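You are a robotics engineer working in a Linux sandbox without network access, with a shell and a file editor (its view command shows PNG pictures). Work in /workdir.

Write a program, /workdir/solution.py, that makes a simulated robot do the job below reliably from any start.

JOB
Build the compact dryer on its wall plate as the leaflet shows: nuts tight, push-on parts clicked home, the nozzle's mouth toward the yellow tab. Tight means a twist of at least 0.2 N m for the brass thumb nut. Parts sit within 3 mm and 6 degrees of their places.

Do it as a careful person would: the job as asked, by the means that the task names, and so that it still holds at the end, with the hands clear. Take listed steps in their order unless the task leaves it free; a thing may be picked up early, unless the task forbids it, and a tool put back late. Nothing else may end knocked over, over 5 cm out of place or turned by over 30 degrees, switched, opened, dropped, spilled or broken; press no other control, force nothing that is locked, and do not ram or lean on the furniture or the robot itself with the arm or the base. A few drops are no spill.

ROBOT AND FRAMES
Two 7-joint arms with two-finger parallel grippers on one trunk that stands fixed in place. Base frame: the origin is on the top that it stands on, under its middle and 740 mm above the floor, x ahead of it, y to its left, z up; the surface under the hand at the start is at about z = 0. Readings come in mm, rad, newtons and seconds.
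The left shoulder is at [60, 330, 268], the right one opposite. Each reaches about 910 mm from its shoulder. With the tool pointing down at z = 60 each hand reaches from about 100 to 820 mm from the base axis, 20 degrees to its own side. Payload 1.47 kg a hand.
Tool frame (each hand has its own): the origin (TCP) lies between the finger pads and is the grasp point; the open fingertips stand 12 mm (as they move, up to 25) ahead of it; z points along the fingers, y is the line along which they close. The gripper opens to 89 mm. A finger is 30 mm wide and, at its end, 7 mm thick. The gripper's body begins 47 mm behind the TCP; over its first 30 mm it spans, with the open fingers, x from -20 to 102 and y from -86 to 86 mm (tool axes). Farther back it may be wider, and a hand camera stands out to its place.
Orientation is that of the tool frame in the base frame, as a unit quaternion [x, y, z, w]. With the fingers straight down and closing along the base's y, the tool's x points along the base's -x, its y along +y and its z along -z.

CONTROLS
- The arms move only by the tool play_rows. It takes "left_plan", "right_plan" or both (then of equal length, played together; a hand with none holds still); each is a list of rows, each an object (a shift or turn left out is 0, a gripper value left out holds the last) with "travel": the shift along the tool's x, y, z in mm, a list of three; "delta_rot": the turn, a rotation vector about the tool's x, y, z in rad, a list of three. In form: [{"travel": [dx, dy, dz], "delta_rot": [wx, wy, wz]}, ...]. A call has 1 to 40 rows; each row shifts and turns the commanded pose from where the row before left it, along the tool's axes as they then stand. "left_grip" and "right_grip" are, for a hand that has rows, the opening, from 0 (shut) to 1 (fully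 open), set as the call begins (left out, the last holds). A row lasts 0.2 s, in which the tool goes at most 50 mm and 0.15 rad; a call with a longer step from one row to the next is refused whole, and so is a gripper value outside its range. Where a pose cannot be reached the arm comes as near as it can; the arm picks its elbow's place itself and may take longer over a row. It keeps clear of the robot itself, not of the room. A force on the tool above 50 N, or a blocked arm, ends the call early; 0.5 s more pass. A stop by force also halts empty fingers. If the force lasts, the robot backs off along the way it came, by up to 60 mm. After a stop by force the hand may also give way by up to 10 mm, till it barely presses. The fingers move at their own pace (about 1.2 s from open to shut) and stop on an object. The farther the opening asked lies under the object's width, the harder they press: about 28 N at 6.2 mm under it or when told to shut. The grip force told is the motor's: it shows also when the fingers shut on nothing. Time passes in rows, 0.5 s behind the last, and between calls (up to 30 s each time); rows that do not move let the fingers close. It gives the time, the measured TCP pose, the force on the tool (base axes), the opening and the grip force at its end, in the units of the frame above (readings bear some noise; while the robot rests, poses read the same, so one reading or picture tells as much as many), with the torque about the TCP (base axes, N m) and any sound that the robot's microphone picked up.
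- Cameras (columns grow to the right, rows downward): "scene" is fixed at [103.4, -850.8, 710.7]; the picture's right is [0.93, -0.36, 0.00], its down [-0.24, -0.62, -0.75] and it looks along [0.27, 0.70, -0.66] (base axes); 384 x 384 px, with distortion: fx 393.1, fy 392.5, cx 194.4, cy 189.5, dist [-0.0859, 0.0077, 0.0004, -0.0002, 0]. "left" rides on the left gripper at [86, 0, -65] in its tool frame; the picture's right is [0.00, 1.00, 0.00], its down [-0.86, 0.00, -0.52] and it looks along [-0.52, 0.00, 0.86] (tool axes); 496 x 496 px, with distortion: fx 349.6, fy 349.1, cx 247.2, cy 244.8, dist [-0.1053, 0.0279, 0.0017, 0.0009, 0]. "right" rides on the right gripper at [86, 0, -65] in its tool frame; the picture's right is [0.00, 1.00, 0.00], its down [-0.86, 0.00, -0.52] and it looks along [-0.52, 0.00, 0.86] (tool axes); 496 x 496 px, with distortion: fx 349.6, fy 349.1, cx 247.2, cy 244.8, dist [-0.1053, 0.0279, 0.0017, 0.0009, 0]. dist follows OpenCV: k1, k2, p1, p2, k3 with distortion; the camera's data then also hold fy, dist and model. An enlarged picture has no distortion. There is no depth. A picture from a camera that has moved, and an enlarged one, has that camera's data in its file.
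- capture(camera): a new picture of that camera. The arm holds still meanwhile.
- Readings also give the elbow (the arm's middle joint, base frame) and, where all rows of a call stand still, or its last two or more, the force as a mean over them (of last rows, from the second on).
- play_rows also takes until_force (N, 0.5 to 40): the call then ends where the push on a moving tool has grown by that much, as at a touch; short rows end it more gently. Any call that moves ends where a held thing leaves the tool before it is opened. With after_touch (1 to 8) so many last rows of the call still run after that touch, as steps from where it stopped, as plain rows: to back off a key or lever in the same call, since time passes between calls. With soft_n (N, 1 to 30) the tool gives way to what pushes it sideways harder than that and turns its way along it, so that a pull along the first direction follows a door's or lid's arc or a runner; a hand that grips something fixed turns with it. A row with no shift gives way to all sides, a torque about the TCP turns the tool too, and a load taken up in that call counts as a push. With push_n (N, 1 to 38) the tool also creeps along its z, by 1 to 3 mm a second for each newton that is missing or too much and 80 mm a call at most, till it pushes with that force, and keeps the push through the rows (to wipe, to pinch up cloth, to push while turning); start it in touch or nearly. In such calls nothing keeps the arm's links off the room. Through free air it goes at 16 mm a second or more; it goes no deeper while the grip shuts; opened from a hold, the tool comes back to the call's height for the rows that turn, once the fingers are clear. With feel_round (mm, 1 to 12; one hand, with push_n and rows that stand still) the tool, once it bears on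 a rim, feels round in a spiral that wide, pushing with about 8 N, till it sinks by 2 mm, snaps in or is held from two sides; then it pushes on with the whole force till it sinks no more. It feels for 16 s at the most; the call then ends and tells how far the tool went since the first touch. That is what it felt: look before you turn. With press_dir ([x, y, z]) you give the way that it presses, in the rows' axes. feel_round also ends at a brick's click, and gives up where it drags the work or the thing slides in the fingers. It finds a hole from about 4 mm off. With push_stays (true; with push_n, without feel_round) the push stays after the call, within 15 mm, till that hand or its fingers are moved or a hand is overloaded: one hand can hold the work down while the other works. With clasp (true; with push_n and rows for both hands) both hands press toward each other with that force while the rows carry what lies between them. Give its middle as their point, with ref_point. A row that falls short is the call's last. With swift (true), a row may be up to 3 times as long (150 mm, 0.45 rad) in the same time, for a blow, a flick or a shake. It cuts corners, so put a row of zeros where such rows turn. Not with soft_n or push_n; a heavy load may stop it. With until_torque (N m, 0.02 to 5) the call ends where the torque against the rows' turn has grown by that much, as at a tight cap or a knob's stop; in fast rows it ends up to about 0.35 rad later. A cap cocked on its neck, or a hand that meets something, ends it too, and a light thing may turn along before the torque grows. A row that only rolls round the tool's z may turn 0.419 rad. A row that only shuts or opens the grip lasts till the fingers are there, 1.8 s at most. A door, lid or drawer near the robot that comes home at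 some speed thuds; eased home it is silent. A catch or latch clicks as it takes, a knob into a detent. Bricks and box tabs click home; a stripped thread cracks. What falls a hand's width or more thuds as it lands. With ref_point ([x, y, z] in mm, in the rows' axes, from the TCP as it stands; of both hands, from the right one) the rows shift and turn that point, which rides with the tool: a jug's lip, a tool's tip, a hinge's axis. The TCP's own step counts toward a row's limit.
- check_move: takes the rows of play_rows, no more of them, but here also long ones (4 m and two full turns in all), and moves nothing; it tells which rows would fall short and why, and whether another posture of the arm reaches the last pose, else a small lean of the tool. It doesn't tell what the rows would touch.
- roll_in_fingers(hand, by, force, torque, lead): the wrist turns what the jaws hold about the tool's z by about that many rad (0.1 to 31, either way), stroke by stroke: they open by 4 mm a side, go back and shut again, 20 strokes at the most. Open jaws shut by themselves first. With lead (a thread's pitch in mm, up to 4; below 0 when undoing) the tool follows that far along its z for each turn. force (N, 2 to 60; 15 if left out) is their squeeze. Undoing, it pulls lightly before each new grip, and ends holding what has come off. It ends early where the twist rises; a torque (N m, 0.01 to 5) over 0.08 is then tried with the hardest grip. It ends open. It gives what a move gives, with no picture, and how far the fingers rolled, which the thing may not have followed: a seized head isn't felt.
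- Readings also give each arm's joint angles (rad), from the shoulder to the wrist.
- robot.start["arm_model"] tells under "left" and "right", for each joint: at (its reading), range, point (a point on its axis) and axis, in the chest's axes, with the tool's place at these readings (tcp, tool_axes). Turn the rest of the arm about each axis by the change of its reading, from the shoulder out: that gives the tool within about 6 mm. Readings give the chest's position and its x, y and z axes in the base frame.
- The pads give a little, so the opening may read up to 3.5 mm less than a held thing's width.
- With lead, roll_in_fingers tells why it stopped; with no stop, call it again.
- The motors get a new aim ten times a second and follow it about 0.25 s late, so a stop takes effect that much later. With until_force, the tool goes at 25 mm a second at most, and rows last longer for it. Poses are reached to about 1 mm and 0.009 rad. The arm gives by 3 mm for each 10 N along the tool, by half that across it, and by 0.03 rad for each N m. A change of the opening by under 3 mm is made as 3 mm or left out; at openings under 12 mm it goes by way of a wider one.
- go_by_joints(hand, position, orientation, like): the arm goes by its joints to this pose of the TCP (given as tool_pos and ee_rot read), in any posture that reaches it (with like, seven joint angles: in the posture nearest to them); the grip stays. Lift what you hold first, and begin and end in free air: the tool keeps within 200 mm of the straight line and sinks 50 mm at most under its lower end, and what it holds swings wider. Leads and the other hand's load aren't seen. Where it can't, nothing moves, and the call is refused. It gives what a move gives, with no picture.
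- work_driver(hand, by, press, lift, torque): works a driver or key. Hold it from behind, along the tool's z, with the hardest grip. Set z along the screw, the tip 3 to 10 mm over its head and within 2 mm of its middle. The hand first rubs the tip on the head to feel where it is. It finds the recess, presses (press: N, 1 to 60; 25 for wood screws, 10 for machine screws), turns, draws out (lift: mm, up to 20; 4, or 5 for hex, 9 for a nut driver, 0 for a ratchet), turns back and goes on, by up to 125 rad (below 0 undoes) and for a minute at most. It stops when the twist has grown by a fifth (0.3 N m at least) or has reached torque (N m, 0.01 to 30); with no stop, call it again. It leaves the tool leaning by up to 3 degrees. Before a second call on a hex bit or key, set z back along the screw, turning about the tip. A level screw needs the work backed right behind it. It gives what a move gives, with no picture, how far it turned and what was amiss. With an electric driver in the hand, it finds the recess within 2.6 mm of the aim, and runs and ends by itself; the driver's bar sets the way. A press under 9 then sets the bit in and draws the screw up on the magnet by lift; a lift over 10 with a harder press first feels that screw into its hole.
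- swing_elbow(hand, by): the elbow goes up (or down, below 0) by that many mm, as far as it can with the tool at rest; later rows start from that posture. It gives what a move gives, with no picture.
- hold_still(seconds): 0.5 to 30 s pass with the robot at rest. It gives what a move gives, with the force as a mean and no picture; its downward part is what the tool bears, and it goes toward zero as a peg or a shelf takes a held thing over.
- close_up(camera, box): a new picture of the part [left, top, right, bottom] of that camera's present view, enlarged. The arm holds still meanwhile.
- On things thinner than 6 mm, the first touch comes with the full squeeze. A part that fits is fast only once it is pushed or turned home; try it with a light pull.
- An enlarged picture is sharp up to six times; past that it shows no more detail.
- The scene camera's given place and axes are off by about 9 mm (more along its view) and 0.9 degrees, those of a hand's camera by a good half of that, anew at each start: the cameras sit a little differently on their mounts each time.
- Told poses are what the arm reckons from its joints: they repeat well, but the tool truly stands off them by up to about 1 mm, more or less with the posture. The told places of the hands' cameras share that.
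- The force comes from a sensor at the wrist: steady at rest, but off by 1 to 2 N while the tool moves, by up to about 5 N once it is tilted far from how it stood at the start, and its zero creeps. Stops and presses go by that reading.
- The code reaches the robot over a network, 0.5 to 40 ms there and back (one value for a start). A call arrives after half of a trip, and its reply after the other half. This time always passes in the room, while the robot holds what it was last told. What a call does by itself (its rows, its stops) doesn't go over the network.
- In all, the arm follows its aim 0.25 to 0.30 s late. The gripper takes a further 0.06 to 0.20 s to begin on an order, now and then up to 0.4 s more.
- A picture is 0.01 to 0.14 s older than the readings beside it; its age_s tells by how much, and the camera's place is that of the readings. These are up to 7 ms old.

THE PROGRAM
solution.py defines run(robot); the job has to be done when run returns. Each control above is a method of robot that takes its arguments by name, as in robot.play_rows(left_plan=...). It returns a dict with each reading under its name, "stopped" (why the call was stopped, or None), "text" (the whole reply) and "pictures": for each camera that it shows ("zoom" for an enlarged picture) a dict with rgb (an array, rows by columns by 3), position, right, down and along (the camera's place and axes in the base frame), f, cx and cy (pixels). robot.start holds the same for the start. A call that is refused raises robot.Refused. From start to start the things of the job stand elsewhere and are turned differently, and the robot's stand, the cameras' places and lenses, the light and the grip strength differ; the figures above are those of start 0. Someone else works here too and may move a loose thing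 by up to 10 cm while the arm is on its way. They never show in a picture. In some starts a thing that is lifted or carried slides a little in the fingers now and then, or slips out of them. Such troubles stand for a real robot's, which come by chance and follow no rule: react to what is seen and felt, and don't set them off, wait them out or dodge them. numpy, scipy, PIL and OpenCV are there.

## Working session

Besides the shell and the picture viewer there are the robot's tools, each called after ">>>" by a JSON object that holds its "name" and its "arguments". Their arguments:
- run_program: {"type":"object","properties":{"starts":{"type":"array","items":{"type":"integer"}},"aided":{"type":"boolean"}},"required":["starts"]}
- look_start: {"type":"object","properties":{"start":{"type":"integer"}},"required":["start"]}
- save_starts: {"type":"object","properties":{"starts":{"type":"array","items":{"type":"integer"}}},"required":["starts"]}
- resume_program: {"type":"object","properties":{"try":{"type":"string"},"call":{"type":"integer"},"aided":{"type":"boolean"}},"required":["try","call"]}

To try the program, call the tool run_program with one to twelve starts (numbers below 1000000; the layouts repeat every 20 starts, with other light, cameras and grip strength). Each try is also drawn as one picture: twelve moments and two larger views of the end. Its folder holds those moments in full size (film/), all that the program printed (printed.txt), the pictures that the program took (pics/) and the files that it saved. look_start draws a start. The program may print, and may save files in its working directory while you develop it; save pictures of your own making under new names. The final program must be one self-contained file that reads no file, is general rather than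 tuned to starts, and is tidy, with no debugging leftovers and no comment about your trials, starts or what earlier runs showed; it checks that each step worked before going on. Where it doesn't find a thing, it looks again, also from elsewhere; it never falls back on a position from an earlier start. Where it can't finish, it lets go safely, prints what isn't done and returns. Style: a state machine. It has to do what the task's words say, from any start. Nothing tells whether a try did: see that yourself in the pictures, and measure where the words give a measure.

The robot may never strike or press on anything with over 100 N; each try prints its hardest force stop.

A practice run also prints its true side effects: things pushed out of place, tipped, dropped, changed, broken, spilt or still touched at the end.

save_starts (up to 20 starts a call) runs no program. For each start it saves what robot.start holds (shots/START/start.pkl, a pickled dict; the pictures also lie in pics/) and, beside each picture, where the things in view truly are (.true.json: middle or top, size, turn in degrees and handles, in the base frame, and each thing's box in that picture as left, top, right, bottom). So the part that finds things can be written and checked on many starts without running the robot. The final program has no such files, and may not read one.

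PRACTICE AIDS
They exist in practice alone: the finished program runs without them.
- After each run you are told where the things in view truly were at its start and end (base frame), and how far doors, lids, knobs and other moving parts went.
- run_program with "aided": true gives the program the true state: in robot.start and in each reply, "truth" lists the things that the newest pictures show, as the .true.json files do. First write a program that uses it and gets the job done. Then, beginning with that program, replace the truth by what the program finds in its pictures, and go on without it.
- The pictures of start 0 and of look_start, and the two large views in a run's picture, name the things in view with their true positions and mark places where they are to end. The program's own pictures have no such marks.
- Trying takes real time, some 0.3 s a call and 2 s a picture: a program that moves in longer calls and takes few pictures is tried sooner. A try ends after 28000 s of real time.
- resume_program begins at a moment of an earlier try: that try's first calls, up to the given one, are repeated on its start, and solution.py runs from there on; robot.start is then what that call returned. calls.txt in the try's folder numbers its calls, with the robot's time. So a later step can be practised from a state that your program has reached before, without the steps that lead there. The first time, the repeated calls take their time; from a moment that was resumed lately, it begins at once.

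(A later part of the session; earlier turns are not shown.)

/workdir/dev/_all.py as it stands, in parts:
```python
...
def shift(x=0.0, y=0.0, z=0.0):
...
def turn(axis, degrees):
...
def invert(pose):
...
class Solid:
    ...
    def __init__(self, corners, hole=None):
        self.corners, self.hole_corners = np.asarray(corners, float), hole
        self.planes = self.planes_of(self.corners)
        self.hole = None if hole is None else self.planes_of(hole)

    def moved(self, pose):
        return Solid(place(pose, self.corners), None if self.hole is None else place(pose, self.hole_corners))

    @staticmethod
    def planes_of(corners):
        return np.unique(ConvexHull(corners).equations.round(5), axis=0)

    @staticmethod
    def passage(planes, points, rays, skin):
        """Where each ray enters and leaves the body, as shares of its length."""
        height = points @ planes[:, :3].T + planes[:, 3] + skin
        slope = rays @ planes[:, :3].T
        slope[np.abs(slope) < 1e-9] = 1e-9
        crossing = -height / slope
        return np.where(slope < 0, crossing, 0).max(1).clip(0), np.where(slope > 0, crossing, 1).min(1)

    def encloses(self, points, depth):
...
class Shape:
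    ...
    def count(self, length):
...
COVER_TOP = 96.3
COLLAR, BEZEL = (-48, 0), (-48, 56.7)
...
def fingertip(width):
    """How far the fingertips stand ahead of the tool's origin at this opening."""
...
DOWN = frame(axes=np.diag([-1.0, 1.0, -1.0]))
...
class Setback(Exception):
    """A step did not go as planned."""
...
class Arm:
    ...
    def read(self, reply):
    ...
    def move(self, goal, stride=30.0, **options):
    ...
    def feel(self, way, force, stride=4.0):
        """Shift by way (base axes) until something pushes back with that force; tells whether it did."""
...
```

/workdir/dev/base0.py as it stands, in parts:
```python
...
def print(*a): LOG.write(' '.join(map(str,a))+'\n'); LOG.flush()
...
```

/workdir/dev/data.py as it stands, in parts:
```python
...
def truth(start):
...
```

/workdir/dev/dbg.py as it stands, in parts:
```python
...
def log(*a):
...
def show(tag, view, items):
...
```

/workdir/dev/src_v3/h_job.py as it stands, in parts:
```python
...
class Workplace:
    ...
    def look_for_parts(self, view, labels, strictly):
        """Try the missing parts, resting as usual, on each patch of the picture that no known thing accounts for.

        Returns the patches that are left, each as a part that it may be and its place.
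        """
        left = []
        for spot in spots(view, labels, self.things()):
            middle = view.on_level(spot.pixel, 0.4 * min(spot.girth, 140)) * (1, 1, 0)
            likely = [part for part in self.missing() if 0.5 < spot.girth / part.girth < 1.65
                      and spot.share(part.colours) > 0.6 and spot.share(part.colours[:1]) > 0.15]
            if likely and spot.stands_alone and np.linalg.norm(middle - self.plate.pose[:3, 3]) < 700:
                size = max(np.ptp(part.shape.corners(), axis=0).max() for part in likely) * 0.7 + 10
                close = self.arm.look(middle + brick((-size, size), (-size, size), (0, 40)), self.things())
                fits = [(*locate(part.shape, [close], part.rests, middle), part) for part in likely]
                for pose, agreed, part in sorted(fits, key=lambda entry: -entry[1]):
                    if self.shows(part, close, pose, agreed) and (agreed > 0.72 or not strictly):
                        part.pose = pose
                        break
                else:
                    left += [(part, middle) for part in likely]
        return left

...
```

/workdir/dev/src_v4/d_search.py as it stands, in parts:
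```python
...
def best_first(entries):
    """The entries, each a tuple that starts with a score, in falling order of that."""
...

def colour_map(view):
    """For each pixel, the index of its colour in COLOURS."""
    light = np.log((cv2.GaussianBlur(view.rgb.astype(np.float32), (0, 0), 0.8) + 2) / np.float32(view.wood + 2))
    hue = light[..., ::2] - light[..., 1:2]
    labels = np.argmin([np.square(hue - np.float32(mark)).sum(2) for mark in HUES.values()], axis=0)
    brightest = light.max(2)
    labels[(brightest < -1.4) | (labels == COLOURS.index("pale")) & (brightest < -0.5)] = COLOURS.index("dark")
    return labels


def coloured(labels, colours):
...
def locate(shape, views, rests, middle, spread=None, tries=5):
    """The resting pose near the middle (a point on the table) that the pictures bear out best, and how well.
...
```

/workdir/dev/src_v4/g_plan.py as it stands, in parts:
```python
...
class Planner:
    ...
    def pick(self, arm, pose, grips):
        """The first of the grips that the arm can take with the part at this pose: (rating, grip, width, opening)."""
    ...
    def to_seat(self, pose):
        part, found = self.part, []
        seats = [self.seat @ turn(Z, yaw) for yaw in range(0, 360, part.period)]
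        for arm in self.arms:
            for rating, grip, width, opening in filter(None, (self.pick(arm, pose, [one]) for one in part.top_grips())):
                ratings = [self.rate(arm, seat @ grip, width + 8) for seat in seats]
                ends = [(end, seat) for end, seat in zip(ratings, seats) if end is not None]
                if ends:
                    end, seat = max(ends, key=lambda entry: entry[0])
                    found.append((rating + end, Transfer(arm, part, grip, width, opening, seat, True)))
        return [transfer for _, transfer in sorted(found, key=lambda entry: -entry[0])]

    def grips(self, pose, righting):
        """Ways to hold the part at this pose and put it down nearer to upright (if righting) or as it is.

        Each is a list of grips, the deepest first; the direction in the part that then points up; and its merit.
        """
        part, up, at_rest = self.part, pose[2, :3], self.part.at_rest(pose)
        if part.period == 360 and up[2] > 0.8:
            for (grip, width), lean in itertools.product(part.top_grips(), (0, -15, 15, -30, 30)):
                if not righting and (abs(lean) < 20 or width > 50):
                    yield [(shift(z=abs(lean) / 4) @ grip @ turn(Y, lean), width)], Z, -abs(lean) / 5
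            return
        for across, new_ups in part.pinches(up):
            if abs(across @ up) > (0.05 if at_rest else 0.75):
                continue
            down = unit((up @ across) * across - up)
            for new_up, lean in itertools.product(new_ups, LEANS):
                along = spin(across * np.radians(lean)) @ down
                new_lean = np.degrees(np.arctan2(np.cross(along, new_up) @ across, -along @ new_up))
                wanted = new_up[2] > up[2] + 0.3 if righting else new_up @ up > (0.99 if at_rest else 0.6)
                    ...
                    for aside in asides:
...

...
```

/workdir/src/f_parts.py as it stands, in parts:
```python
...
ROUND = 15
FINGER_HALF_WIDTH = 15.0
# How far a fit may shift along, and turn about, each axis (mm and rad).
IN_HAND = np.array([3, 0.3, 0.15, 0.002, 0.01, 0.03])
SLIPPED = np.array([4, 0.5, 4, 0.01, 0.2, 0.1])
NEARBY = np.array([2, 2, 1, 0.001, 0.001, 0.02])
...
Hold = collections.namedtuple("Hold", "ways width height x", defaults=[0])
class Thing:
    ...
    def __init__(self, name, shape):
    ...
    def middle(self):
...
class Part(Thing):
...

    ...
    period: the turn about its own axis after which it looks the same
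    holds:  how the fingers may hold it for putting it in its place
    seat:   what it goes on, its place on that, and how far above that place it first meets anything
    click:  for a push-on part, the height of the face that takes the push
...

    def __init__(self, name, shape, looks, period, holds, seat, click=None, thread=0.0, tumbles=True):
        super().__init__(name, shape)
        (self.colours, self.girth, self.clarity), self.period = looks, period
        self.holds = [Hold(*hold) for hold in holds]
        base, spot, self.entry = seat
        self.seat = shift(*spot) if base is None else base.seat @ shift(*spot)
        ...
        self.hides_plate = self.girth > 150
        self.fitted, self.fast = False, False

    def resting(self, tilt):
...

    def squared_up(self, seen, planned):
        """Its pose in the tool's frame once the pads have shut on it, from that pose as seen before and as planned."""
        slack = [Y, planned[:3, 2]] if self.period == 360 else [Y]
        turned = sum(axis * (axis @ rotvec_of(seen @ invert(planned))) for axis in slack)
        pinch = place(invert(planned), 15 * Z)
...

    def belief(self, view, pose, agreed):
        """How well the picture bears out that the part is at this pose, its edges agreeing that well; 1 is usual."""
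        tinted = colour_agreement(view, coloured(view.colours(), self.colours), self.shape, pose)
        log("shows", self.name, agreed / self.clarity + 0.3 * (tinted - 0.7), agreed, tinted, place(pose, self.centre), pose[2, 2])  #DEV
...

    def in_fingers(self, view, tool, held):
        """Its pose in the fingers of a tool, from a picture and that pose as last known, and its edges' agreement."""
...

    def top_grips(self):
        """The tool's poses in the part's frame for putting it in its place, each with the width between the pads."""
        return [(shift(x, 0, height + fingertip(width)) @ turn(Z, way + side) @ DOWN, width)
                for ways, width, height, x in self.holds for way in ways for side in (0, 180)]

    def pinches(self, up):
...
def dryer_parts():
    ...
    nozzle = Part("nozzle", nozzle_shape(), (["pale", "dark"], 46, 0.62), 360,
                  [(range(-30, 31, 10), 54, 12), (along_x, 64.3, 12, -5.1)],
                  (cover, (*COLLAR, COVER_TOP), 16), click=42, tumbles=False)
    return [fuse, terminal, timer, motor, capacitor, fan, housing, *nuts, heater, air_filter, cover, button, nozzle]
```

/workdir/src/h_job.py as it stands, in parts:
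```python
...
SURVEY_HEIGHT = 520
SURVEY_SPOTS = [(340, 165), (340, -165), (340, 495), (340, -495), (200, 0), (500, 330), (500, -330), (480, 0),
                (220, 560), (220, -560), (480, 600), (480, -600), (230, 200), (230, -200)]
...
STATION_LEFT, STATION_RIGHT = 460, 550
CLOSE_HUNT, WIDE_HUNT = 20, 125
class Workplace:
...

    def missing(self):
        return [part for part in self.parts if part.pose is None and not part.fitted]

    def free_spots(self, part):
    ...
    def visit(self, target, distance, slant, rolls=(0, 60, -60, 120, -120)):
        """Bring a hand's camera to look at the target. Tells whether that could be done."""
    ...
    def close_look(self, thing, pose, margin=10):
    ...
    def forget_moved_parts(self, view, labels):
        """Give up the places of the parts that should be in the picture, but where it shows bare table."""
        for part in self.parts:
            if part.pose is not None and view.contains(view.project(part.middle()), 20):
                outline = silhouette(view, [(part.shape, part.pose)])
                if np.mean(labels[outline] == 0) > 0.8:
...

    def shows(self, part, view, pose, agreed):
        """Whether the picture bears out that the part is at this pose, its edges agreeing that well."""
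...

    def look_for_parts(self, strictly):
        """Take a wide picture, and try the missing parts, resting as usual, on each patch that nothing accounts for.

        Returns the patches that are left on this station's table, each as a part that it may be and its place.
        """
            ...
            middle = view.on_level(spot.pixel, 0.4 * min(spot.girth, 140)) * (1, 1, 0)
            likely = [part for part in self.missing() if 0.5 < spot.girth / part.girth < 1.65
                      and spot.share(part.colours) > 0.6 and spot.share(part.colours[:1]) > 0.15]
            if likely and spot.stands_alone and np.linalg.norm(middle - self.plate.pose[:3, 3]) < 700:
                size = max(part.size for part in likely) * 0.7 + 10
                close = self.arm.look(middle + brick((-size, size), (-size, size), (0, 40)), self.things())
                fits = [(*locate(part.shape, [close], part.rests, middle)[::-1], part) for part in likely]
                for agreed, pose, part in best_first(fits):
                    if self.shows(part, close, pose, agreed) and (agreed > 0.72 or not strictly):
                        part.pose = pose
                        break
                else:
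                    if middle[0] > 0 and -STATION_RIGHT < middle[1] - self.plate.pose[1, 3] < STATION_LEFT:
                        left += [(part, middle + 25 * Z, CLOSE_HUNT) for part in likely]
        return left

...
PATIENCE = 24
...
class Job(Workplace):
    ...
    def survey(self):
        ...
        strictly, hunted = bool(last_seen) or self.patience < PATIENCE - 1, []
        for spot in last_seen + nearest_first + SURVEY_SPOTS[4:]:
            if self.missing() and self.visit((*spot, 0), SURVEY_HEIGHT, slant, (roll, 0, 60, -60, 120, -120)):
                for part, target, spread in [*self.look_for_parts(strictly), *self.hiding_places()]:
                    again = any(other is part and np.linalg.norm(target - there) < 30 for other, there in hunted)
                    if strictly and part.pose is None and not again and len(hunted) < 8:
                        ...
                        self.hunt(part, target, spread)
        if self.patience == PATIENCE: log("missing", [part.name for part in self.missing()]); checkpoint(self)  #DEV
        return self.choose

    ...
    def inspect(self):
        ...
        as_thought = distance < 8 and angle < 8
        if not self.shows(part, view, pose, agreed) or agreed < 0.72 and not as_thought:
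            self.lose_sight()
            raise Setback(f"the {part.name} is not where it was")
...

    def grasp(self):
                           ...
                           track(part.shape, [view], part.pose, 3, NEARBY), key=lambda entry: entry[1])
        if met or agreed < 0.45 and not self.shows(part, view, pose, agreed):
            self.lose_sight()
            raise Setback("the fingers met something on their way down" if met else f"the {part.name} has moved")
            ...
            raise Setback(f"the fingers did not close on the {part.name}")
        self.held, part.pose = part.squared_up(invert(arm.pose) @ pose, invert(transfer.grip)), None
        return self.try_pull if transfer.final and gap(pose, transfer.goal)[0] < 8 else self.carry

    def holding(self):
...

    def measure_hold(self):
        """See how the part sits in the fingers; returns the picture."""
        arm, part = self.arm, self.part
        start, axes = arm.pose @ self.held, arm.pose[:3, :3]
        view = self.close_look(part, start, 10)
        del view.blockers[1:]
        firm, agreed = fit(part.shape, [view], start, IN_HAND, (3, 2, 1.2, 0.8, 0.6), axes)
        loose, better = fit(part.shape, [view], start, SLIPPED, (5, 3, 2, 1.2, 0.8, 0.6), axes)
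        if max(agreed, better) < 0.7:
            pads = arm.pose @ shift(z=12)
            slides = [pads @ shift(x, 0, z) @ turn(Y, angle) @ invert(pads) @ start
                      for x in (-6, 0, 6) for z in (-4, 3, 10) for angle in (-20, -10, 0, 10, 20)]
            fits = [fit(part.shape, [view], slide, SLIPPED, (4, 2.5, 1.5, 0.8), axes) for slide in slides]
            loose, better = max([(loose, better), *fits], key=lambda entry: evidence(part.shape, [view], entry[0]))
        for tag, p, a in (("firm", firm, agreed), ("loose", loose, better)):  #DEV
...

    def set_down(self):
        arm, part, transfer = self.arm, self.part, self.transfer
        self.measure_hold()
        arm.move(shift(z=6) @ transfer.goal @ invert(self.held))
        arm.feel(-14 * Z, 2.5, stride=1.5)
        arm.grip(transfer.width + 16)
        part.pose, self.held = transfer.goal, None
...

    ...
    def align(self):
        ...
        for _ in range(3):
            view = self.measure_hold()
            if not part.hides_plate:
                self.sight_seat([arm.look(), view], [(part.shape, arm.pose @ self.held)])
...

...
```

View /workdir/pics/a.png

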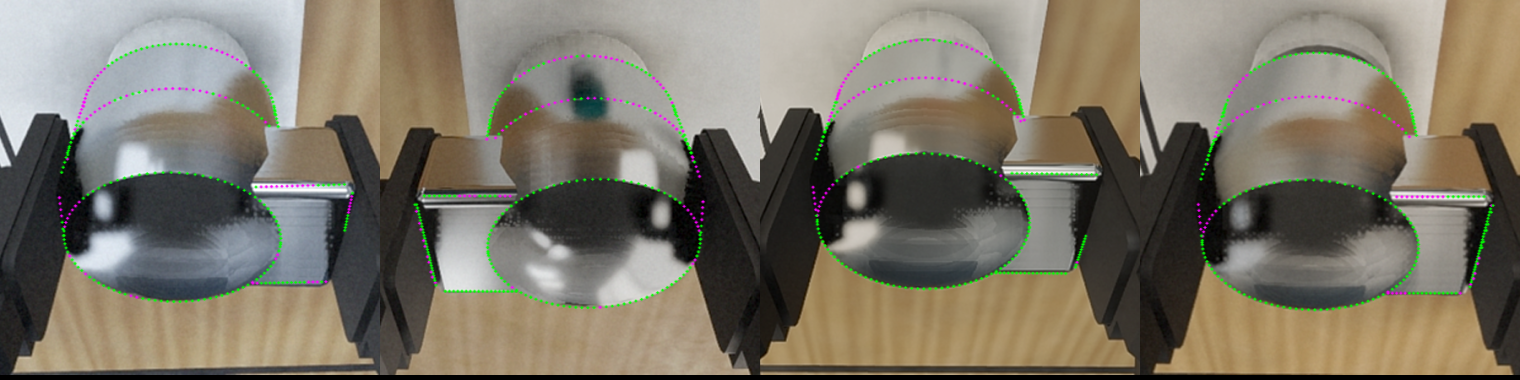

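```bash
cd /workdir && for r in runs/01[89]* runs/02*; do awk -v r=$r '/^STATE/{st=$2} /^shows/{ n=$2; i=3; if ($3 !~ /^[-0-9]/) {n=n" "$3; i=4}; if ($i<0.62 && (st=="inspect" || st=="grasp" || (n ~ /nut|terminal|timer|fuse|filter|cover/ && $i>0.33))) print r, st, $0}' $r/log.txt; done | cut -c6-140
```

```text
018_start0 inspect shows cover 0.59 0.94 [488.26 377.06  56.17] 1.0
020_start0 inspect shows nozzle 0.61 0.66 [301.11 218.9   21.02] 1.0
020_start0 grasp shows nozzle 0.58 0.57 [300.68 218.88  21.47] 1.0
020_start0 inspect shows nozzle 0.6 0.67 [300.42 220.14  21.04] 1.0
021_start37 grasp shows fuse carrier 0.06 0.0 [167.39 410.61   7.45] 0.0
023_start22 inspect shows nozzle 0.44 0.68 [320.3  380.46  21.04] 1.0
023_start22 inspect shows nozzle 0.52 0.68 [320.13 380.4   21.06] 1.0
023_start24 inspect shows fan 0.13 0.1 [ 276.65 -151.25   28.  ] -0.0
023_start24 survey shows thumb nut 0.39 0.75 [248.26 -52.41  12.4 ] -0.0
023_start24 survey shows thumb nut 0.39 0.77 [248.8  -49.55  12.4 ] -0.0
023_start24 inspect shows thumb nut 0.42 0.91 [243.77 -56.33  12.41] 0.0
023_start24 inspect shows thumb nut 0.43 0.6 [253.44 -44.05  12.39] 0.0
023_start24 survey shows thumb nut 0.44 0.94 [245.83 -54.03  12.4 ] 0.0
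023_start24 inspect shows thumb nut 0.43 0.6 [243.74 -57.97   9.9 ] -1.0
023_start24 survey shows thumb nut 0.45 0.94 [247.01 -55.02  12.4 ] -0.0
023_start24 inspect shows thumb nut 0.52 0.85 [248.39 -54.31  12.39] -0.0
023_start24 inspect shows thumb nut 0.48 0.7 [245.68 -55.51   9.9 ] -1.0
023_start24 inspect shows thumb nut 0.47 0.88 [244.33 -52.81  12.4 ] 0.0
023_start24 inspect shows thumb nut 0.45 0.91 [242.59 -50.33  12.41] 0.0
023_start24 grasp shows thumb nut 0.38 0.88 [243.37 -51.21  12.44] 0.0
023_start37 inspect shows fuse carrier 0.26 -0.03 [173.64 443.72   7.  ] 0.0
023_start37 inspect shows terminal block 0.55 0.94 [ 88.44 -67.12   8.02] 0.0
024_start22 survey shows timer 0.51 0.89 [ 452.76 -130.67   21.  ] 1.0
024_start22 grasp shows terminal block 0.25 0.0 [ 235.93 -226.81    8.71] -0.0
024_start26 survey shows cover 0.44 0.53 [ 163.39 -497.03   55.9 ] 1.0
024_start26 survey shows timer 0.55 0.92 [253.78 102.99  14.  ] 0.0
024_start26 inspect shows capacitor 0.57 1.0 [198.26 102.79  13.53] 0.0
025_start43 survey shows thumb nut 0.36 0.82 [ 253.61 -206.92   12.4 ] 0.0
025_start43 survey shows air filter 0.35 0.69 [ 270.07 -189.85    9.  ] -1.0
025_start43 grasp shows capacitor 0.16 0.05 [464.9    6.04  26.19] 1.0
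025_start43 inspect shows thumb nut 0.01 0.0 [ 257.27 -211.38   12.4 ] 0.0
025_start44 inspect shows nozzle 0.61 0.47 [202.26 377.86  21.08] 1.0
025_start44 inspect shows nozzle 0.61 0.48 [202.1  377.83  21.09] 1.0
025_start45 inspect shows cover 0.57 0.93 [514.9  420.95  56.2 ] 1.0
025_start45 inspect shows nozzle 0.57 0.66 [274.91 277.01  21.01] 1.0
025_start48 survey shows cover 0.49 0.97 [463.11 464.62  55.91] 1.0
025_start48 inspect shows cover 0.56 0.94 [460.03 462.8   56.15] 1.0
025_start48 inspect shows nozzle 0.58 0.53 [177.23 463.67  21.05] 1.0
025_start48 inspect shows nozzle 0.61 0.69 [459.39 400.7   21.02] 1.0
025_start58 inspect shows capacitor 0.59 0.81 [84.25  6.95 26.01] 1.0
025_start58 inspect shows cover 0.6 0.97 [351.39 426.01  56.19] 1.0
025_start58 inspect shows nozzle 0.59 0.53 [163.02 471.56  21.03] 1.0
025_start58 inspect shows nozzle 0.61 0.66 [320.1  401.16  21.02] 1.0awk: fatal: cannot open file `runs/022_start37/log.txt' for reading: No such file or directory
```

```bash
cd /workdir && python3 - <<'EOF'
def sub(p, pairs):
    s=open(p).read()
    for a,b in pairs:
        assert s.count(a)==1,(p,a,s.count(a))
        s=s.replace(a,b)
    open(p,'w').write(s)
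sub('src/d_search.py',[('def colour_map(view):','@functools.lru_cache(maxsize=4)\ndef colour_map(view):')])
sub('src/f_parts.py',[
('coloured(view.colours(), self.colours)','coloured(colour_map(view), self.colours)'),
('''FINGER_HALF_WIDTH = 15.0
''','''FINGER_HALF_WIDTH = 15.0
# Degrees of belief that a part is where a picture seems to show it.
DOUBTFUL, PLAUSIBLE, CERTAIN = 0.5, 0.68, 0.83
'''),
('''    holds:  how the fingers may hold it for putting it in its place
''','''    holds:  how the fingers may hold it for putting it in its place; spare_holds only serve to move it about
'''),
('''    def __init__(self, name, shape, looks, period, holds, seat, click=None, thread=0.0, tumbles=True):''',
 '''    def __init__(self, name, shape, looks, period, holds, seat, click=None, thread=0.0, tumbles=True, spare_holds=()):'''),
('''        self.holds = [Hold(*hold) for hold in holds]
''','''        self.holds, self.spare_holds = [Hold(*hold) for hold in holds], [Hold(*hold) for hold in spare_holds]
'''),
('''        self.fitted, self.fast = False, False
''','''        self.fitted, self.fast, self.surety = False, False, 1.0
'''),
('''    def squared_up(self, seen, planned):''','''    def squared_up(self, seen, planned, width):'''),
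('''        slack = [Y, planned[:3, 2]] if self.period == 360 else [Y]
''','''        on_round = self.period == 360 and not any(len(hold.ways) == 1 and hold.width == width for hold in self.holds)
        slack = [Y, planned[:3, 2]] if on_round else [Y]
'''),
('''    def top_grips(self):
        """The tool's poses in the part's frame for putting it in its place, each with the width between the pads."""
        return [(shift(x, 0, height + fingertip(width)) @ turn(Z, way + side) @ DOWN, width)
                for ways, width, height, x in self.holds for way in ways for side in (0, 180)]
''','''    @staticmethod
    def top_grips(holds):
        """The tool's poses in the part's frame for these holds, each with the width between the pads."""
        return [(shift(x, 0, height + fingertip(width)) @ turn(Z, way + side) @ DOWN, width)
                for ways, width, height, x in holds for way in ways for side in (0, 180)]
'''),
('''                  [(range(-30, 31, 10), 54, 12), (along_x, 64.3, 12, -5.1)],
                  (cover, (*COLLAR, COVER_TOP), 16), click=42, tumbles=False)''',
'''                  [(along_x, 64.3, 12, -5.1)], (cover, (*COLLAR, COVER_TOP), 16), click=42, tumbles=False,
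                  spare_holds=[(range(-30, 31, 10), 54, 12)])'''),
])
sub('src/g_plan.py',[
('''            for rating, grip, width, opening in filter(None, (self.pick(arm, pose, [one]) for one in part.top_grips())):
''','''            picks = [self.pick(arm, pose, [one]) for one in part.top_grips(part.holds)]
            for rating, grip, width, opening in filter(None, picks):
'''),
('''            for (grip, width), lean in itertools.product(part.top_grips(), (0, -15, 15, -30, 30)):
''','''            top_grips = part.top_grips(part.holds + part.spare_holds)
            for (grip, width), lean in itertools.product(top_grips, (0, -15, 15, -30, 30)):
''')])
s=open('src/h_job.py').read()
a=s.index("    def shows(self"); b=s.index("    def look_for_parts")
s=s[:a]+s[b:]
a=s.index("    def measure_hold(self"); b=s.index("    def set_down")
s=s[:a]+'''    def measure_hold(self):
        """See how the part sits in the fingers; returns the picture and how well it bears that out."""
        arm, part = self.arm, self.part
        if not self.holding():
            raise Setback(f"the {part.name} has slipped out of the fingers")
        view = self.close_look(part, arm.pose @ self.held, 14)
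        del view.blockers[1:]
        held, agreed = part.in_fingers(view, arm.pose, self.held)
        show("hold", view, [(part.shape, arm.pose @ held)])  #DEV
        if agreed > DOUBTFUL * part.clarity:
            self.held = held
        return view, agreed / part.clarity

'''+s[b:]
open('src/h_job.py','w').write(s)
sub('src/h_job.py',[
('''    def missing(self):
        return [part for part in self.parts if part.pose is None and not part.fitted]
''','''    def missing(self, surety=0.0):
        """The loose parts whose place isn't known, or not that surely."""
        return [part for part in self.parts if not part.fitted and (part.pose is None or part.surety < surety)]
'''),
('''            likely = [part for part in self.missing() if 0.5 <''','''            likely = [part for part in self.missing(CERTAIN) if 0.5 <'''),
('''                fits = [(*locate(part.shape, [close], part.rests, middle)[::-1], part) for part in likely]
                for agreed, pose, part in best_first(fits):
                    if self.shows(part, close, pose, agreed) and (agreed > 0.72 or not strictly):
                        part.pose = pose
                        break
                else:
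                    if middle[0] > 0 and -STATION_RIGHT < middle[1] - self.plate.pose[1, 3] < STATION_LEFT:
                        left += [(part, middle + 25 * Z, CLOSE_HUNT) for part in likely]
''','''                fits = []
                for part in sorted(likely, key=lambda part: part.pose is not None):
                    pose, agreed = locate(part.shape, [close], part.rests, middle)
                    fits.append((part.belief(close, pose, agreed), pose, part))
                    show("rec", close, [(part.shape, pose)])  #DEV
                belief, pose, part = best_first(fits)[0]
                if belief > (CERTAIN if strictly else PLAUSIBLE) and (part.pose is None or belief > part.surety):
                    part.pose, part.surety = pose, belief
                else:
                    left += [(part, middle + 25 * Z, CLOSE_HUNT) for part in likely]
'''),
('''            if likely and spot.stands_alone and np.linalg.norm(middle - self.plate.pose[:3, 3]) < 700:
''','''            on_station = middle[0] > 0 and -STATION_RIGHT < middle[1] - self.plate.pose[1, 3] < STATION_LEFT
            if likely and spot.stands_alone and on_station:
'''),
('''        Returns the patches that are left on this station's table, each''','''        Returns the patches that are left, each'''),
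('''        for spot in last_seen + nearest_first + SURVEY_SPOTS[4:]:
            if self.missing() and self.visit((*spot, 0), SURVEY_HEIGHT, slant, (roll, 0, 60, -60, 120, -120)):
''','''        for spot in last_seen + nearest_first + SURVEY_SPOTS[4:]:
            sought = self.missing(CERTAIN if tuple(spot) in nearest_first else 0)
            if sought and self.visit((*spot, 0), SURVEY_HEIGHT, slant, (roll, 0, 60, -60, 120, -120)):
'''),
('''        if self.patience == PATIENCE: log("missing"''','''        for part in self.parts:
            part.surety = 1.0
        if self.patience == PATIENCE: log("missing"'''),
('''        if not self.shows(part, view, pose, agreed) or agreed < 0.72 and not as_thought:
''','''        needed = CERTAIN if not as_thought else PLAUSIBLE if self.patience > PATIENCE / 2 else DOUBTFUL
        show("insp", view, [(part.shape, pose)])  #DEV
        if part.belief(view, pose, agreed) < needed:
'''),
('''        if met or agreed < 0.45 and not self.shows(part, view, pose, agreed):
''','''        if met or part.belief(view, pose, agreed) < DOUBTFUL:
            show("grasp", view, [(part.shape, pose)])  #DEV
'''),
('''        self.held, part.pose = part.squared_up(invert(arm.pose) @ pose, invert(transfer.grip)), None
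''','''        self.held, part.pose = part.squared_up(invert(arm.pose) @ pose, invert(transfer.grip), transfer.width), None
'''),
('''        arm.move(shift(z=6) @ transfer.goal @ invert(self.held))
        arm.feel(-14 * Z, 2.5, stride=1.5)
''','''        arm.move(shift(z=10) @ transfer.goal @ invert(self.held))
        arm.feel(-20 * Z, 2.5, stride=1.5)
'''),
('''            view = self.measure_hold()
''','''            view, belief = self.measure_hold()
            if belief < (PLAUSIBLE if self.patience > PATIENCE / 2 else DOUBTFUL):
                raise Setback(f"it can't be seen how the {part.name} sits in the fingers")
'''),
])
EOF
python3 - <<'EOF'
exec(open('/workdir/dev/data.py').read())
import glob
# extents of true parts relative to the plate over all layouts
for L in range(20):
    T=truth(L); pl=[t for t in T if t['kind']=='plate']
    if not pl: print(L,'no plate'); continue
    c=np.array(pl[0]['centre']); P=np.array([t['centre'] for t in T if t['kind'] not in('plate','leaflet')])
    print(L,c[:2],len(P),'x',P[:,0].min(),P[:,0].max(),'dy',round((P[:,1]-c[1]).min()),round((P[:,1]-c[1]).max()))
EOF
```

```text
0 [357. -10.] 14 x 150.0 487.0 dy -505 387
1 [ 357. -210.] 13 x 80.0 581.0 dy -460 338
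2 [357.  40.] 14 x 77.0 511.0 dy -479 397
3 [307. -10.] 14 x 74.0 484.0 dy -483 398
4 [357.  90.] 14 x 158.0 559.0 dy -400 354
5 [357.  40.] 16 x 84.0 516.0 dy -404 381
6 [357. 190.] 14 x 134.0 639.0 dy -472 396
7 [357. 190.] 12 x 202.0 502.0 dy -480 387
8 [357.  90.] 15 x 104.0 531.0 dy -471 373
9 [ 357. -110.] 14 x 142.0 570.0 dy -351 393
10 [357.  90.] 14 x 127.0 467.0 dy -434 415
11 [357. -10.] 12 x 136.0 516.0 dy -495 327
12 [357. -10.] 14 x 161.0 618.0 dy -458 350
13 [357. 190.] 13 x 60.0 497.0 dy -528 344
14 [357.  90.] 14 x 129.0 528.0 dy -434 373
15 [357.  90.] 14 x 88.0 585.0 dy -404 369
16 [357.  90.] 14 x 117.0 493.0 dy -479 349
17 [307.  90.] 14 x 67.0 479.0 dy -436 418
18 [307.  40.] 14 x 66.0 551.0 dy -386 432
19 [307. -10.] 12 x 122.0 520.0 dy -413 299
```

```bash
cd /workdir && cat > dev/sub.py <<'EOF'
def sub(p, pairs):
    s=open(p).read()
    for a,b in pairs:
        assert s.count(a)==1,(p,a,s.count(a))
        s=s.replace(a,b)
    open(p,'w').write(s)
EOF
python3 - <<'EOF'
exec(open('dev/sub.py').read())
sub('src/h_job.py',[
('''            if likely and spot.stands_alone and on_station:
''','''            if likely and spot.stands_alone and np.linalg.norm(middle - self.plate.pose[:3, 3]) < 700:
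'''),
('''                if belief > (CERTAIN if strictly else PLAUSIBLE) and (part.pose is None or belief > part.surety):
                    part.pose, part.surety = pose, belief
                else:
''','''                needed = PLAUSIBLE if on_station and not strictly else CERTAIN
                if belief > (needed if part.pose is None else max(needed, part.surety)):
                    part.pose, part.surety = pose, belief
                elif on_station:
''')])
EOF
cat > dev/final.sh <<'EOF'
#!/bin/bash
# final build -> solution.py
cd /workdir; cat src/[a-y]*.py | grep -v '#DEV$' > solution.py; python3 -m py_compile solution.py && python3 -m pyflakes solution.py 2>/dev/null; awk 'length>120{print FILENAME": "FNR": "length}' solution.py | wc -l
EOF
chmod +x dev/final.sh; dev/final.sh; grep -n "log(\|show(\|checkpoint\|Spy\|OFFSET" solution.py; dev/mk.sh none; python3 dev/t_plan.py 1 0 2 5 18 2>&1 | tail -8
```

```text
12
614:# Each colour as log(red / green) and log(blue / green), counted from the table's wood.
634:    light = np.log((cv2.GaussianBlur(view.rgb.astype(np.float32), (0, 0), 0.8) + 2) / np.float32(view.wood + 2))
0 1 51s fuse:lR term:rrL time:rL moto:L capa:R fan:L hous:R nut:rR nut:lR heat:llR filt:R cove:L butt:R(195) nozz:rL
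2 1 38s fuse:rlR term:llR time:rrL moto:R capa:L fan:lL hous:R nut:L nut:R heat:L filt:R cove:L butt:R nozz:lL
5 1 45s fuse:rrL term:rlR time:lR motor? capa:R fan:R hous:R nut:lL nut:R heat:llL filt:rR cove:L butt:L nozz:R
18 1 52s fuse:rlR term:llL time:R moto:L capa:rL fan:rL hous:R nut:lR nut:R heat:llR filt:R cove:L butt:L nozz:lL
```

>>> {"name": "run_program", "arguments": {"starts": [61,63,64,66,67,69,70,71,72,73], "aided": true}}

```text
start 61: the program ran to its end; ended at 1196 s after 561 calls; force stops 0; side effects: none; picture: runs/026_start61/film.png
truly, at the start (base frame, mm): white capacitor middle [257.0, -357.0, 26.0], turned -9.0 degrees; fan motor middle [436.0, -439.0, 27.0], turned -138.0 degrees; black fan housing middle [491.0, -670.0, 30.0], turned 95.0 degrees; blue timer middle [510.0, -532.0, 14.0], turned 47.0 degrees; green terminal block middle [320.0, -446.0, 8.0], turned -50.0 degrees; red fuse carrier middle [356.0, 15.0, 7.0], turned 145.0 degrees; orange fan middle [377.0, -553.0, 11.0], turned -173.0 degrees; brass thumb nut middle [472.0, -350.0, 10.0], turned -34.0 degrees; brass thumb nut middle [495.0, -230.0, 10.0], turned -161.0 degrees; yellow air filter middle [80.0, -508.0, 9.0], turned -159.0 degrees; brown heater middle [210.0, -64.0, 20.0], turned -104.0 degrees; white dryer cover middle [581.0, 128.0, 56.0], turned -166.0 degrees; teal button cap middle [349.0, -49.0, 10.0], turned -164.0 degrees; dryer leaflet middle [639.0, -260.0, 133.0], turned -90.0 degrees; dryer wall plate middle [357.0, -210.0, 41.0], turned -90.0 degrees
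truly, at the end (base frame, mm): white dryer cover middle [366.0, -210.0, 60.0], turned -90.0 degrees; air nozzle middle [313.0, -210.0, 122.0], turned -90.0 degrees; teal button cap middle [318.0, -152.0, 111.0], turned -162.0 degrees; manifold board middle [327.0, 760.0, 18.0], turned -90.0 degrees; brass manifold pipe middle [473.0, 760.0, 27.0], turned -90.0 degrees
The dryer is built.

start 63: the program ran to its end; ended at 1563 s after 745 calls; force stops 0; side effects: none; picture: runs/026_start63/film.png
truly, at the start (base frame, mm): white capacitor middle [463.0, 4.0, 26.0], turned -5.0 degrees; fan motor middle [484.0, -474.0, 27.0], turned -146.0 degrees; black fan housing middle [398.0, -322.0, 30.0], turned -84.0 degrees; blue timer middle [108.0, -9.0, 14.0], turned -86.0 degrees; green terminal block middle [393.0, -493.0, 8.0], turned -43.0 degrees; red fuse carrier middle [311.0, 139.0, 7.0], turned 127.0 degrees; orange fan middle [212.0, -339.0, 11.0], turned -167.0 degrees; brass thumb nut middle [91.0, -187.0, 10.0], turned 179.0 degrees; brass thumb nut middle [74.0, -109.0, 10.0], turned 7.0 degrees; yellow air filter middle [268.0, -199.0, 9.0], turned 32.0 degrees; brown heater middle [280.0, 388.0, 20.0], turned -85.0 degrees; white dryer cover middle [447.0, 320.0, 56.0], turned -5.0 degrees; air nozzle middle [142.0, 99.0, 21.0], turned -79.0 degrees; teal button cap middle [401.0, 173.0, 10.0], turned 16.0 degrees; dryer wall plate middle [307.0, -10.0, 41.0], turned -90.0 degrees; dryer leaflet middle [589.0, -60.0, 133.0], turned -90.0 degrees
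truly, at the end (base frame, mm): white dryer cover middle [315.0, -11.0, 60.0], turned -90.0 degrees; air nozzle middle [262.0, -11.0, 121.0], turned -89.0 degrees; teal button cap middle [267.0, 47.0, 111.0], turned -20.0 degrees; white valve head middle [365.0, 640.0, 26.0], turned -90.0 degrees; white valve head middle [365.0, 590.0, 26.0], turned -90.0 degrees; white valve head middle [365.0, 540.0, 26.0], turned -90.0 degrees; blue valve knob middle [450.0, 660.0, 8.0], turned -90.0 degrees; blue valve knob middle [280.0, 559.0, 8.0], turned -90.0 degrees; orange flow limiter middle [205.0, 640.0, 9.0], turned -90.0 degrees; green flow limiter middle [205.0, 590.0, 9.0], turned -90.0 degrees
The dryer is built.

start 64: the program ran to its end; ended at 1683 s after 787 calls; force stops 0; side effects: none; picture: runs/026_start64/film.png
truly, at the start (base frame, mm): white capacitor middle [185.0, -217.0, 26.0], turned -143.0 degrees; fan motor middle [158.0, 31.0, 27.0], turned 1.0 degrees; black fan housing middle [425.0, -208.0, 30.0], turned 4.0 degrees; blue timer middle [483.0, -56.0, 14.0], turned -81.0 degrees; green terminal block middle [237.0, -62.0, 8.0], turned -157.0 degrees; red fuse carrier middle [559.0, 444.0, 7.0], turned 130.0 degrees; orange fan middle [298.0, -161.0, 11.0], turned -27.0 degrees; brass thumb nut middle [380.0, -76.0, 10.0], turned -41.0 degrees; brass thumb nut middle [169.0, -102.0, 10.0], turned 30.0 degrees; yellow air filter middle [524.0, -310.0, 9.0], turned -67.0 degrees; brown heater middle [502.0, 205.0, 20.0], turned 177.0 degrees; white dryer cover middle [397.0, 353.0, 56.0], turned -87.0 degrees; air nozzle middle [203.0, 378.0, 21.0], turned 142.0 degrees; teal button cap middle [247.0, 254.0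, 10.0], turned -22.0 degrees; dryer wall plate middle [357.0, 90.0, 41.0], turned -90.0 degrees; dryer leaflet middle [645.0, 63.0, 133.0], turned -90.0 degrees
truly, at the end (base frame, mm): white dryer cover middle [365.0, 90.0, 60.0], turned -90.0 degrees; air nozzle middle [313.0, 90.0, 122.0], turned -90.0 degrees; teal button cap middle [318.0, 148.0, 111.0], turned -19.0 degrees; white valve head middle [415.0, 640.0, 26.0], turned -90.0 degrees; white valve head middle [415.0, 690.0, 26.0], turned -90.0 degrees; blue valve knob middle [330.0, 659.0, 8.0], turned -90.0 degrees; white valve head middle [415.0, 740.0, 26.0], turned -90.0 degrees; blue valve knob middle [330.0, 727.0, 8.0], turned -90.0 degrees; orange flow limiter middle [255.0, 640.0, 9.0], turned -90.0 degrees; green flow limiter middle [255.0, 690.0, 9.0], turned -90.0 degrees; white valve head middle [415.0, 790.0, 26.0], turned -90.0 degrees; orange flow limiter middle [255.0, 740.0, 9.0], turned -90.0 degrees; blue valve knob middle [330.0, 795.0, 8.0], turned -90.0 degrees; green flow limiter middle [255.0, 790.0, 9.0], turned -90.0 degrees
The dryer is built.

start 66: the program ran to its end; ended at 1164 s after 558 calls; force stops 0; side effects: none; picture: runs/026_start66/film.png
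truly, at the start (base frame, mm): white capacitor middle [245.0, 10.0, 26.0], turned -171.0 degrees; fan motor middle [134.0, 85.0, 27.0], turned 68.0 degrees; black fan housing middle [424.0, -195.0, 30.0], turned -94.0 degrees; blue timer middle [333.0, 21.0, 14.0], turned -173.0 degrees; green terminal block middle [511.0, 183.0, 8.0], turned -95.0 degrees; red fuse carrier middle [324.0, 415.0, 7.0], turned -15.0 degrees; orange fan middle [328.0, -142.0, 11.0], turned -180.0 degrees; brass thumb nut middle [400.0, 2.0, 10.0], turned 152.0 degrees; brass thumb nut middle [194.0, -115.0, 10.0], turned 48.0 degrees; yellow air filter middle [267.0, -282.0, 9.0], turned -156.0 degrees; brown heater middle [639.0, 411.0, 20.0], turned 15.0 degrees; white dryer cover middle [442.0, 586.0, 56.0], turned 173.0 degrees; air nozzle middle [333.0, 356.0, 21.0], turned -91.0 degrees; teal button cap middle [196.0, 381.0, 10.0], turned -7.0 degrees; dryer wall plate middle [357.0, 190.0, 41.0], turned -90.0 degrees; dryer leaflet middle [649.0, 156.0, 133.0], turned -90.0 degrees
truly, at the end (base frame, mm): white dryer cover middle [364.0, 190.0, 60.0], turned -90.0 degrees; air nozzle middle [311.0, 190.0, 122.0], turned -90.0 degrees; teal button cap middle [316.0, 248.0, 111.0], turned -35.0 degrees; white valve head middle [415.0, 740.0, 26.0], turned -90.0 degrees
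The dryer is built.

start 67: the simulator could not run this start; take another

start 69: the simulator could not run this start; take another

start 70: the program ran to its end; ended at 1311 s after 643 calls; force stops 0; side effects: none; picture: runs/026_start70/film.png
truly, at the start (base frame, mm): white capacitor middle [207.0, -59.0, 26.0], turned -94.0 degrees; fan motor middle [272.0, -219.0, 27.0], turned 77.0 degrees; black fan housing middle [467.0, -335.0, 30.0], turned 171.0 degrees; blue timer middle [142.0, -36.0, 14.0], turned -175.0 degrees; green terminal block middle [198.0, 96.0, 8.0], turned 35.0 degrees; red fuse carrier middle [371.0, 255.0, 7.0], turned 109.0 degrees; orange fan middle [327.0, -344.0, 11.0], turned -118.0 degrees; brass thumb nut middle [337.0, -73.0, 10.0], turned -32.0 degrees; yellow air filter middle [370.0, -164.0, 9.0], turned -131.0 degrees; brown heater middle [442.0, 337.0, 20.0], turned 177.0 degrees; white dryer cover middle [419.0, 505.0, 56.0], turned -82.0 degrees; air nozzle middle [177.0, 407.0, 21.0], turned 91.0 degrees; teal button cap middle [232.0, 313.0, 10.0], turned -25.0 degrees; dryer leaflet middle [620.0, 52.0, 133.0], turned -90.0 degrees; dryer wall plate middle [357.0, 90.0, 41.0], turned -90.0 degrees
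truly, at the end (base frame, mm): white dryer cover middle [365.0, 91.0, 60.0], turned -90.0 degrees; air nozzle middle [312.0, 91.0, 122.0], turned -90.0 degrees; teal button cap middle [317.0, 149.0, 111.0], turned -66.0 degrees; white valve head middle [415.0, 640.0, 26.0], turned -90.0 degrees; white valve head middle [415.0, 690.0, 26.0], turned -90.0 degrees; blue valve knob middle [330.0, 659.0, 8.0], turned -90.0 degrees; white valve head middle [415.0, 740.0, 26.0], turned -90.0 degrees; blue valve knob middle [330.0, 727.0, 8.0], turned -90.0 degrees; orange flow limiter middle [255.0, 640.0, 9.0], turned -90.0 degrees; green flow limiter middle [255.0, 690.0, 9.0], turned -90.0 degrees; white valve head middle [415.0, 790.0, 26.0], turned -90.0 degrees; orange flow limiter middle [255.0, 740.0, 9.0], turned -90.0 degrees; blue valve knob middle [330.0, 795.0, 8.0], turned -90.0 degrees; green flow limiter middle [255.0, 790.0, 9.0], turned -90.0 degrees
The dryer is built.

start 71: the program ran to its end; ended at 1383 s after 645 calls; force stops 0; side effects: none; picture: runs/026_start71/film.png
truly, at the start (base frame, mm): white capacitor middle [129.0, -179.0, 26.0], turned 85.0 degrees; fan motor middle [427.0, -505.0, 27.0], turned 51.0 degrees; black fan housing middle [480.0, -228.0, 30.0], turned -87.0 degrees; blue timer middle [346.0, -171.0, 14.0], turned -24.0 degrees; green terminal block middle [273.0, -172.0, 8.0], turned 26.0 degrees; red fuse carrier middle [266.0, 169.0, 7.0], turned 168.0 degrees; orange fan middle [426.0, -404.0, 11.0], turned 81.0 degrees; brass thumb nut middle [305.0, -294.0, 10.0], turned 87.0 degrees; brass thumb nut middle [203.0, -153.0, 10.0], turned -71.0 degrees; yellow air filter middle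 [225.0, -289.0, 9.0], turned -143.0 degrees; brown heater middle [500.0, 25.0, 20.0], turned -63.0 degrees; white dryer cover middle [516.0, 317.0, 56.0], turned 157.0 degrees; teal button cap middle [412.0, 134.0, 10.0], turned 108.0 degrees; dryer leaflet middle [644.0, -51.0, 133.0], turned -91.0 degrees; dryer wall plate middle [357.0, -10.0, 41.0], turned -90.0 degrees
truly, at the end (base frame, mm): white dryer cover middle [365.0, -10.0, 60.0], turned -90.0 degrees; air nozzle middle [312.0, -10.0, 121.0], turned -88.0 degrees; teal button cap middle [317.0, 48.0, 111.0], turned 90.0 degrees
The dryer is built.

start 72: the program ran to its end; ended at 1189 s after 519 calls; force stops 0; side effects: none; picture: runs/026_start72/film.png
truly, at the start (base frame, mm): white capacitor middle [308.0, -292.0, 26.0], turned 126.0 degrees; fan motor middle [407.0, -177.0, 27.0], turned 112.0 degrees; black fan housing middle [444.0, -294.0, 30.0], turned -94.0 degrees; blue timer middle [374.0, -452.0, 14.0], turned -153.0 degrees; green terminal block middle [550.0, -321.0, 8.0], turned 20.0 degrees; red fuse carrier middle [498.0, 198.0, 7.0], turned 98.0 degrees; orange fan middle [267.0, -203.0, 11.0], turned -40.0 degrees; brass thumb nut middle [218.0, -398.0, 10.0], turned -154.0 degrees; brass thumb nut middle [618.0, -290.0, 10.0], turned -7.0 degrees; yellow air filter middle [294.0, -468.0, 9.0], turned -4.0 degrees; brown heater middle [307.0, 175.0, 20.0], turned 114.0 degrees; white dryer cover middle [514.0, 339.0, 56.0], turned -13.0 degrees; air nozzle middle [161.0, 200.0, 21.0], turned -167.0 degrees; teal button cap middle [492.0, 133.0, 10.0], turned 10.0 degrees; dryer leaflet middle [634.0, -20.0, 133.0], turned -92.0 degrees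; dryer wall plate middle [357.0, -10.0, 41.0], turned -90.0 degrees
truly, at the end (base frame, mm): white capacitor middle [354.0, -76.0, 30.0], turned 147.0 degrees; fan motor middle [403.0, 11.0, 31.0], turned 128.0 degrees; black fan housing middle [392.0, 12.0, 54.0], turned -91.0 degrees; blue timer middle [414.0, -78.0, 25.0], turned -90.0 degrees; green terminal block middle [306.0, -70.0, 18.0], turned -91.0 degrees; red fuse carrier middle [317.0, 52.0, 20.0], turned -90.0 degrees; orange fan middle [403.0, 11.0, 53.0], turned -18.0 degrees; brass thumb nut middle [402.0, -42.0, 80.0], turned -39.0 degrees; brass thumb nut middle [403.0, 66.0, 80.0], turned 70.0 degrees; yellow air filter middle [294.0, -468.0, 9.0], turned -4.0 degrees; brown heater middle [363.0, 128.0, 20.0], turned -119.0 degrees; white dryer cover middle [514.0, 339.0, 56.0], turned -13.0 degrees; air nozzle middle [161.0, 200.0, 21.0], turned -167.0 degrees; teal button cap middle [492.0, 133.0, 10.0], turned 10.0 degrees; orange flow limiter middle [255.0, 540.0, 9.0], turned -90.0 degrees
Not fitted: heater, air filter, cover, button cap, nozzle (the left arm did not get there: stopped in row 9 (left hand): the held thing left the tool; the commanded pose is now the measured one).

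start 73: the program ran to its end; ended at 1337 s after 653 calls; force stops 0; side effects: none; picture: runs/026_start73/film.png
truly, at the start (base frame, mm): white capacitor middle [419.0, -230.0, 26.0], turned 106.0 degrees; fan motor middle [60.0, -118.0, 27.0], turned -154.0 degrees; black fan housing middle [433.0, -112.0, 30.0], turned -121.0 degrees; blue timer middle [380.0, -338.0, 14.0], turned 164.0 degrees; green terminal block middle [293.0, -46.0, 8.0], turned 141.0 degrees; red fuse carrier middle [126.0, 521.0, 7.0], turned 165.0 degrees; orange fan middle [469.0, 23.0, 11.0], turned 106.0 degrees; brass thumb nut middle [497.0, -238.0, 10.0], turned 77.0 degrees; yellow air filter middle [307.0, -140.0, 9.0], turned -11.0 degrees; brown heater middle [266.0, 374.0, 20.0], turned -14.0 degrees; white dryer cover middle [409.0, 534.0, 56.0], turned -7.0 degrees; air nozzle middle [421.0, 370.0, 21.0], turned 151.0 degrees; teal button cap middle [179.0, 232.0, 10.0], turned 122.0 degrees; dryer wall plate middle [357.0, 190.0, 41.0], turned -90.0 degrees; dryer leaflet middle [635.0, 112.0, 133.0], turned -89.0 degrees
truly, at the end (base frame, mm): white dryer cover middle [365.0, 190.0, 60.0], turned -90.0 degrees; air nozzle middle [312.0, 191.0, 122.0], turned -89.0 degrees; teal button cap middle [317.0, 248.0, 111.0], turned 136.0 degrees; white valve head middle [415.0, 740.0, 26.0], turned -90.0 degrees; blue valve knob middle [330.0, 759.0, 8.0], turned -90.0 degrees; white valve head middle [415.0, 790.0, 26.0], turned -90.0 degrees; orange flow limiter middle [255.0, 740.0, 9.0], turned -90.0 degrees; green flow limiter middle [255.0, 790.0, 9.0], turned -90.0 degrees
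The dryer is built.
```

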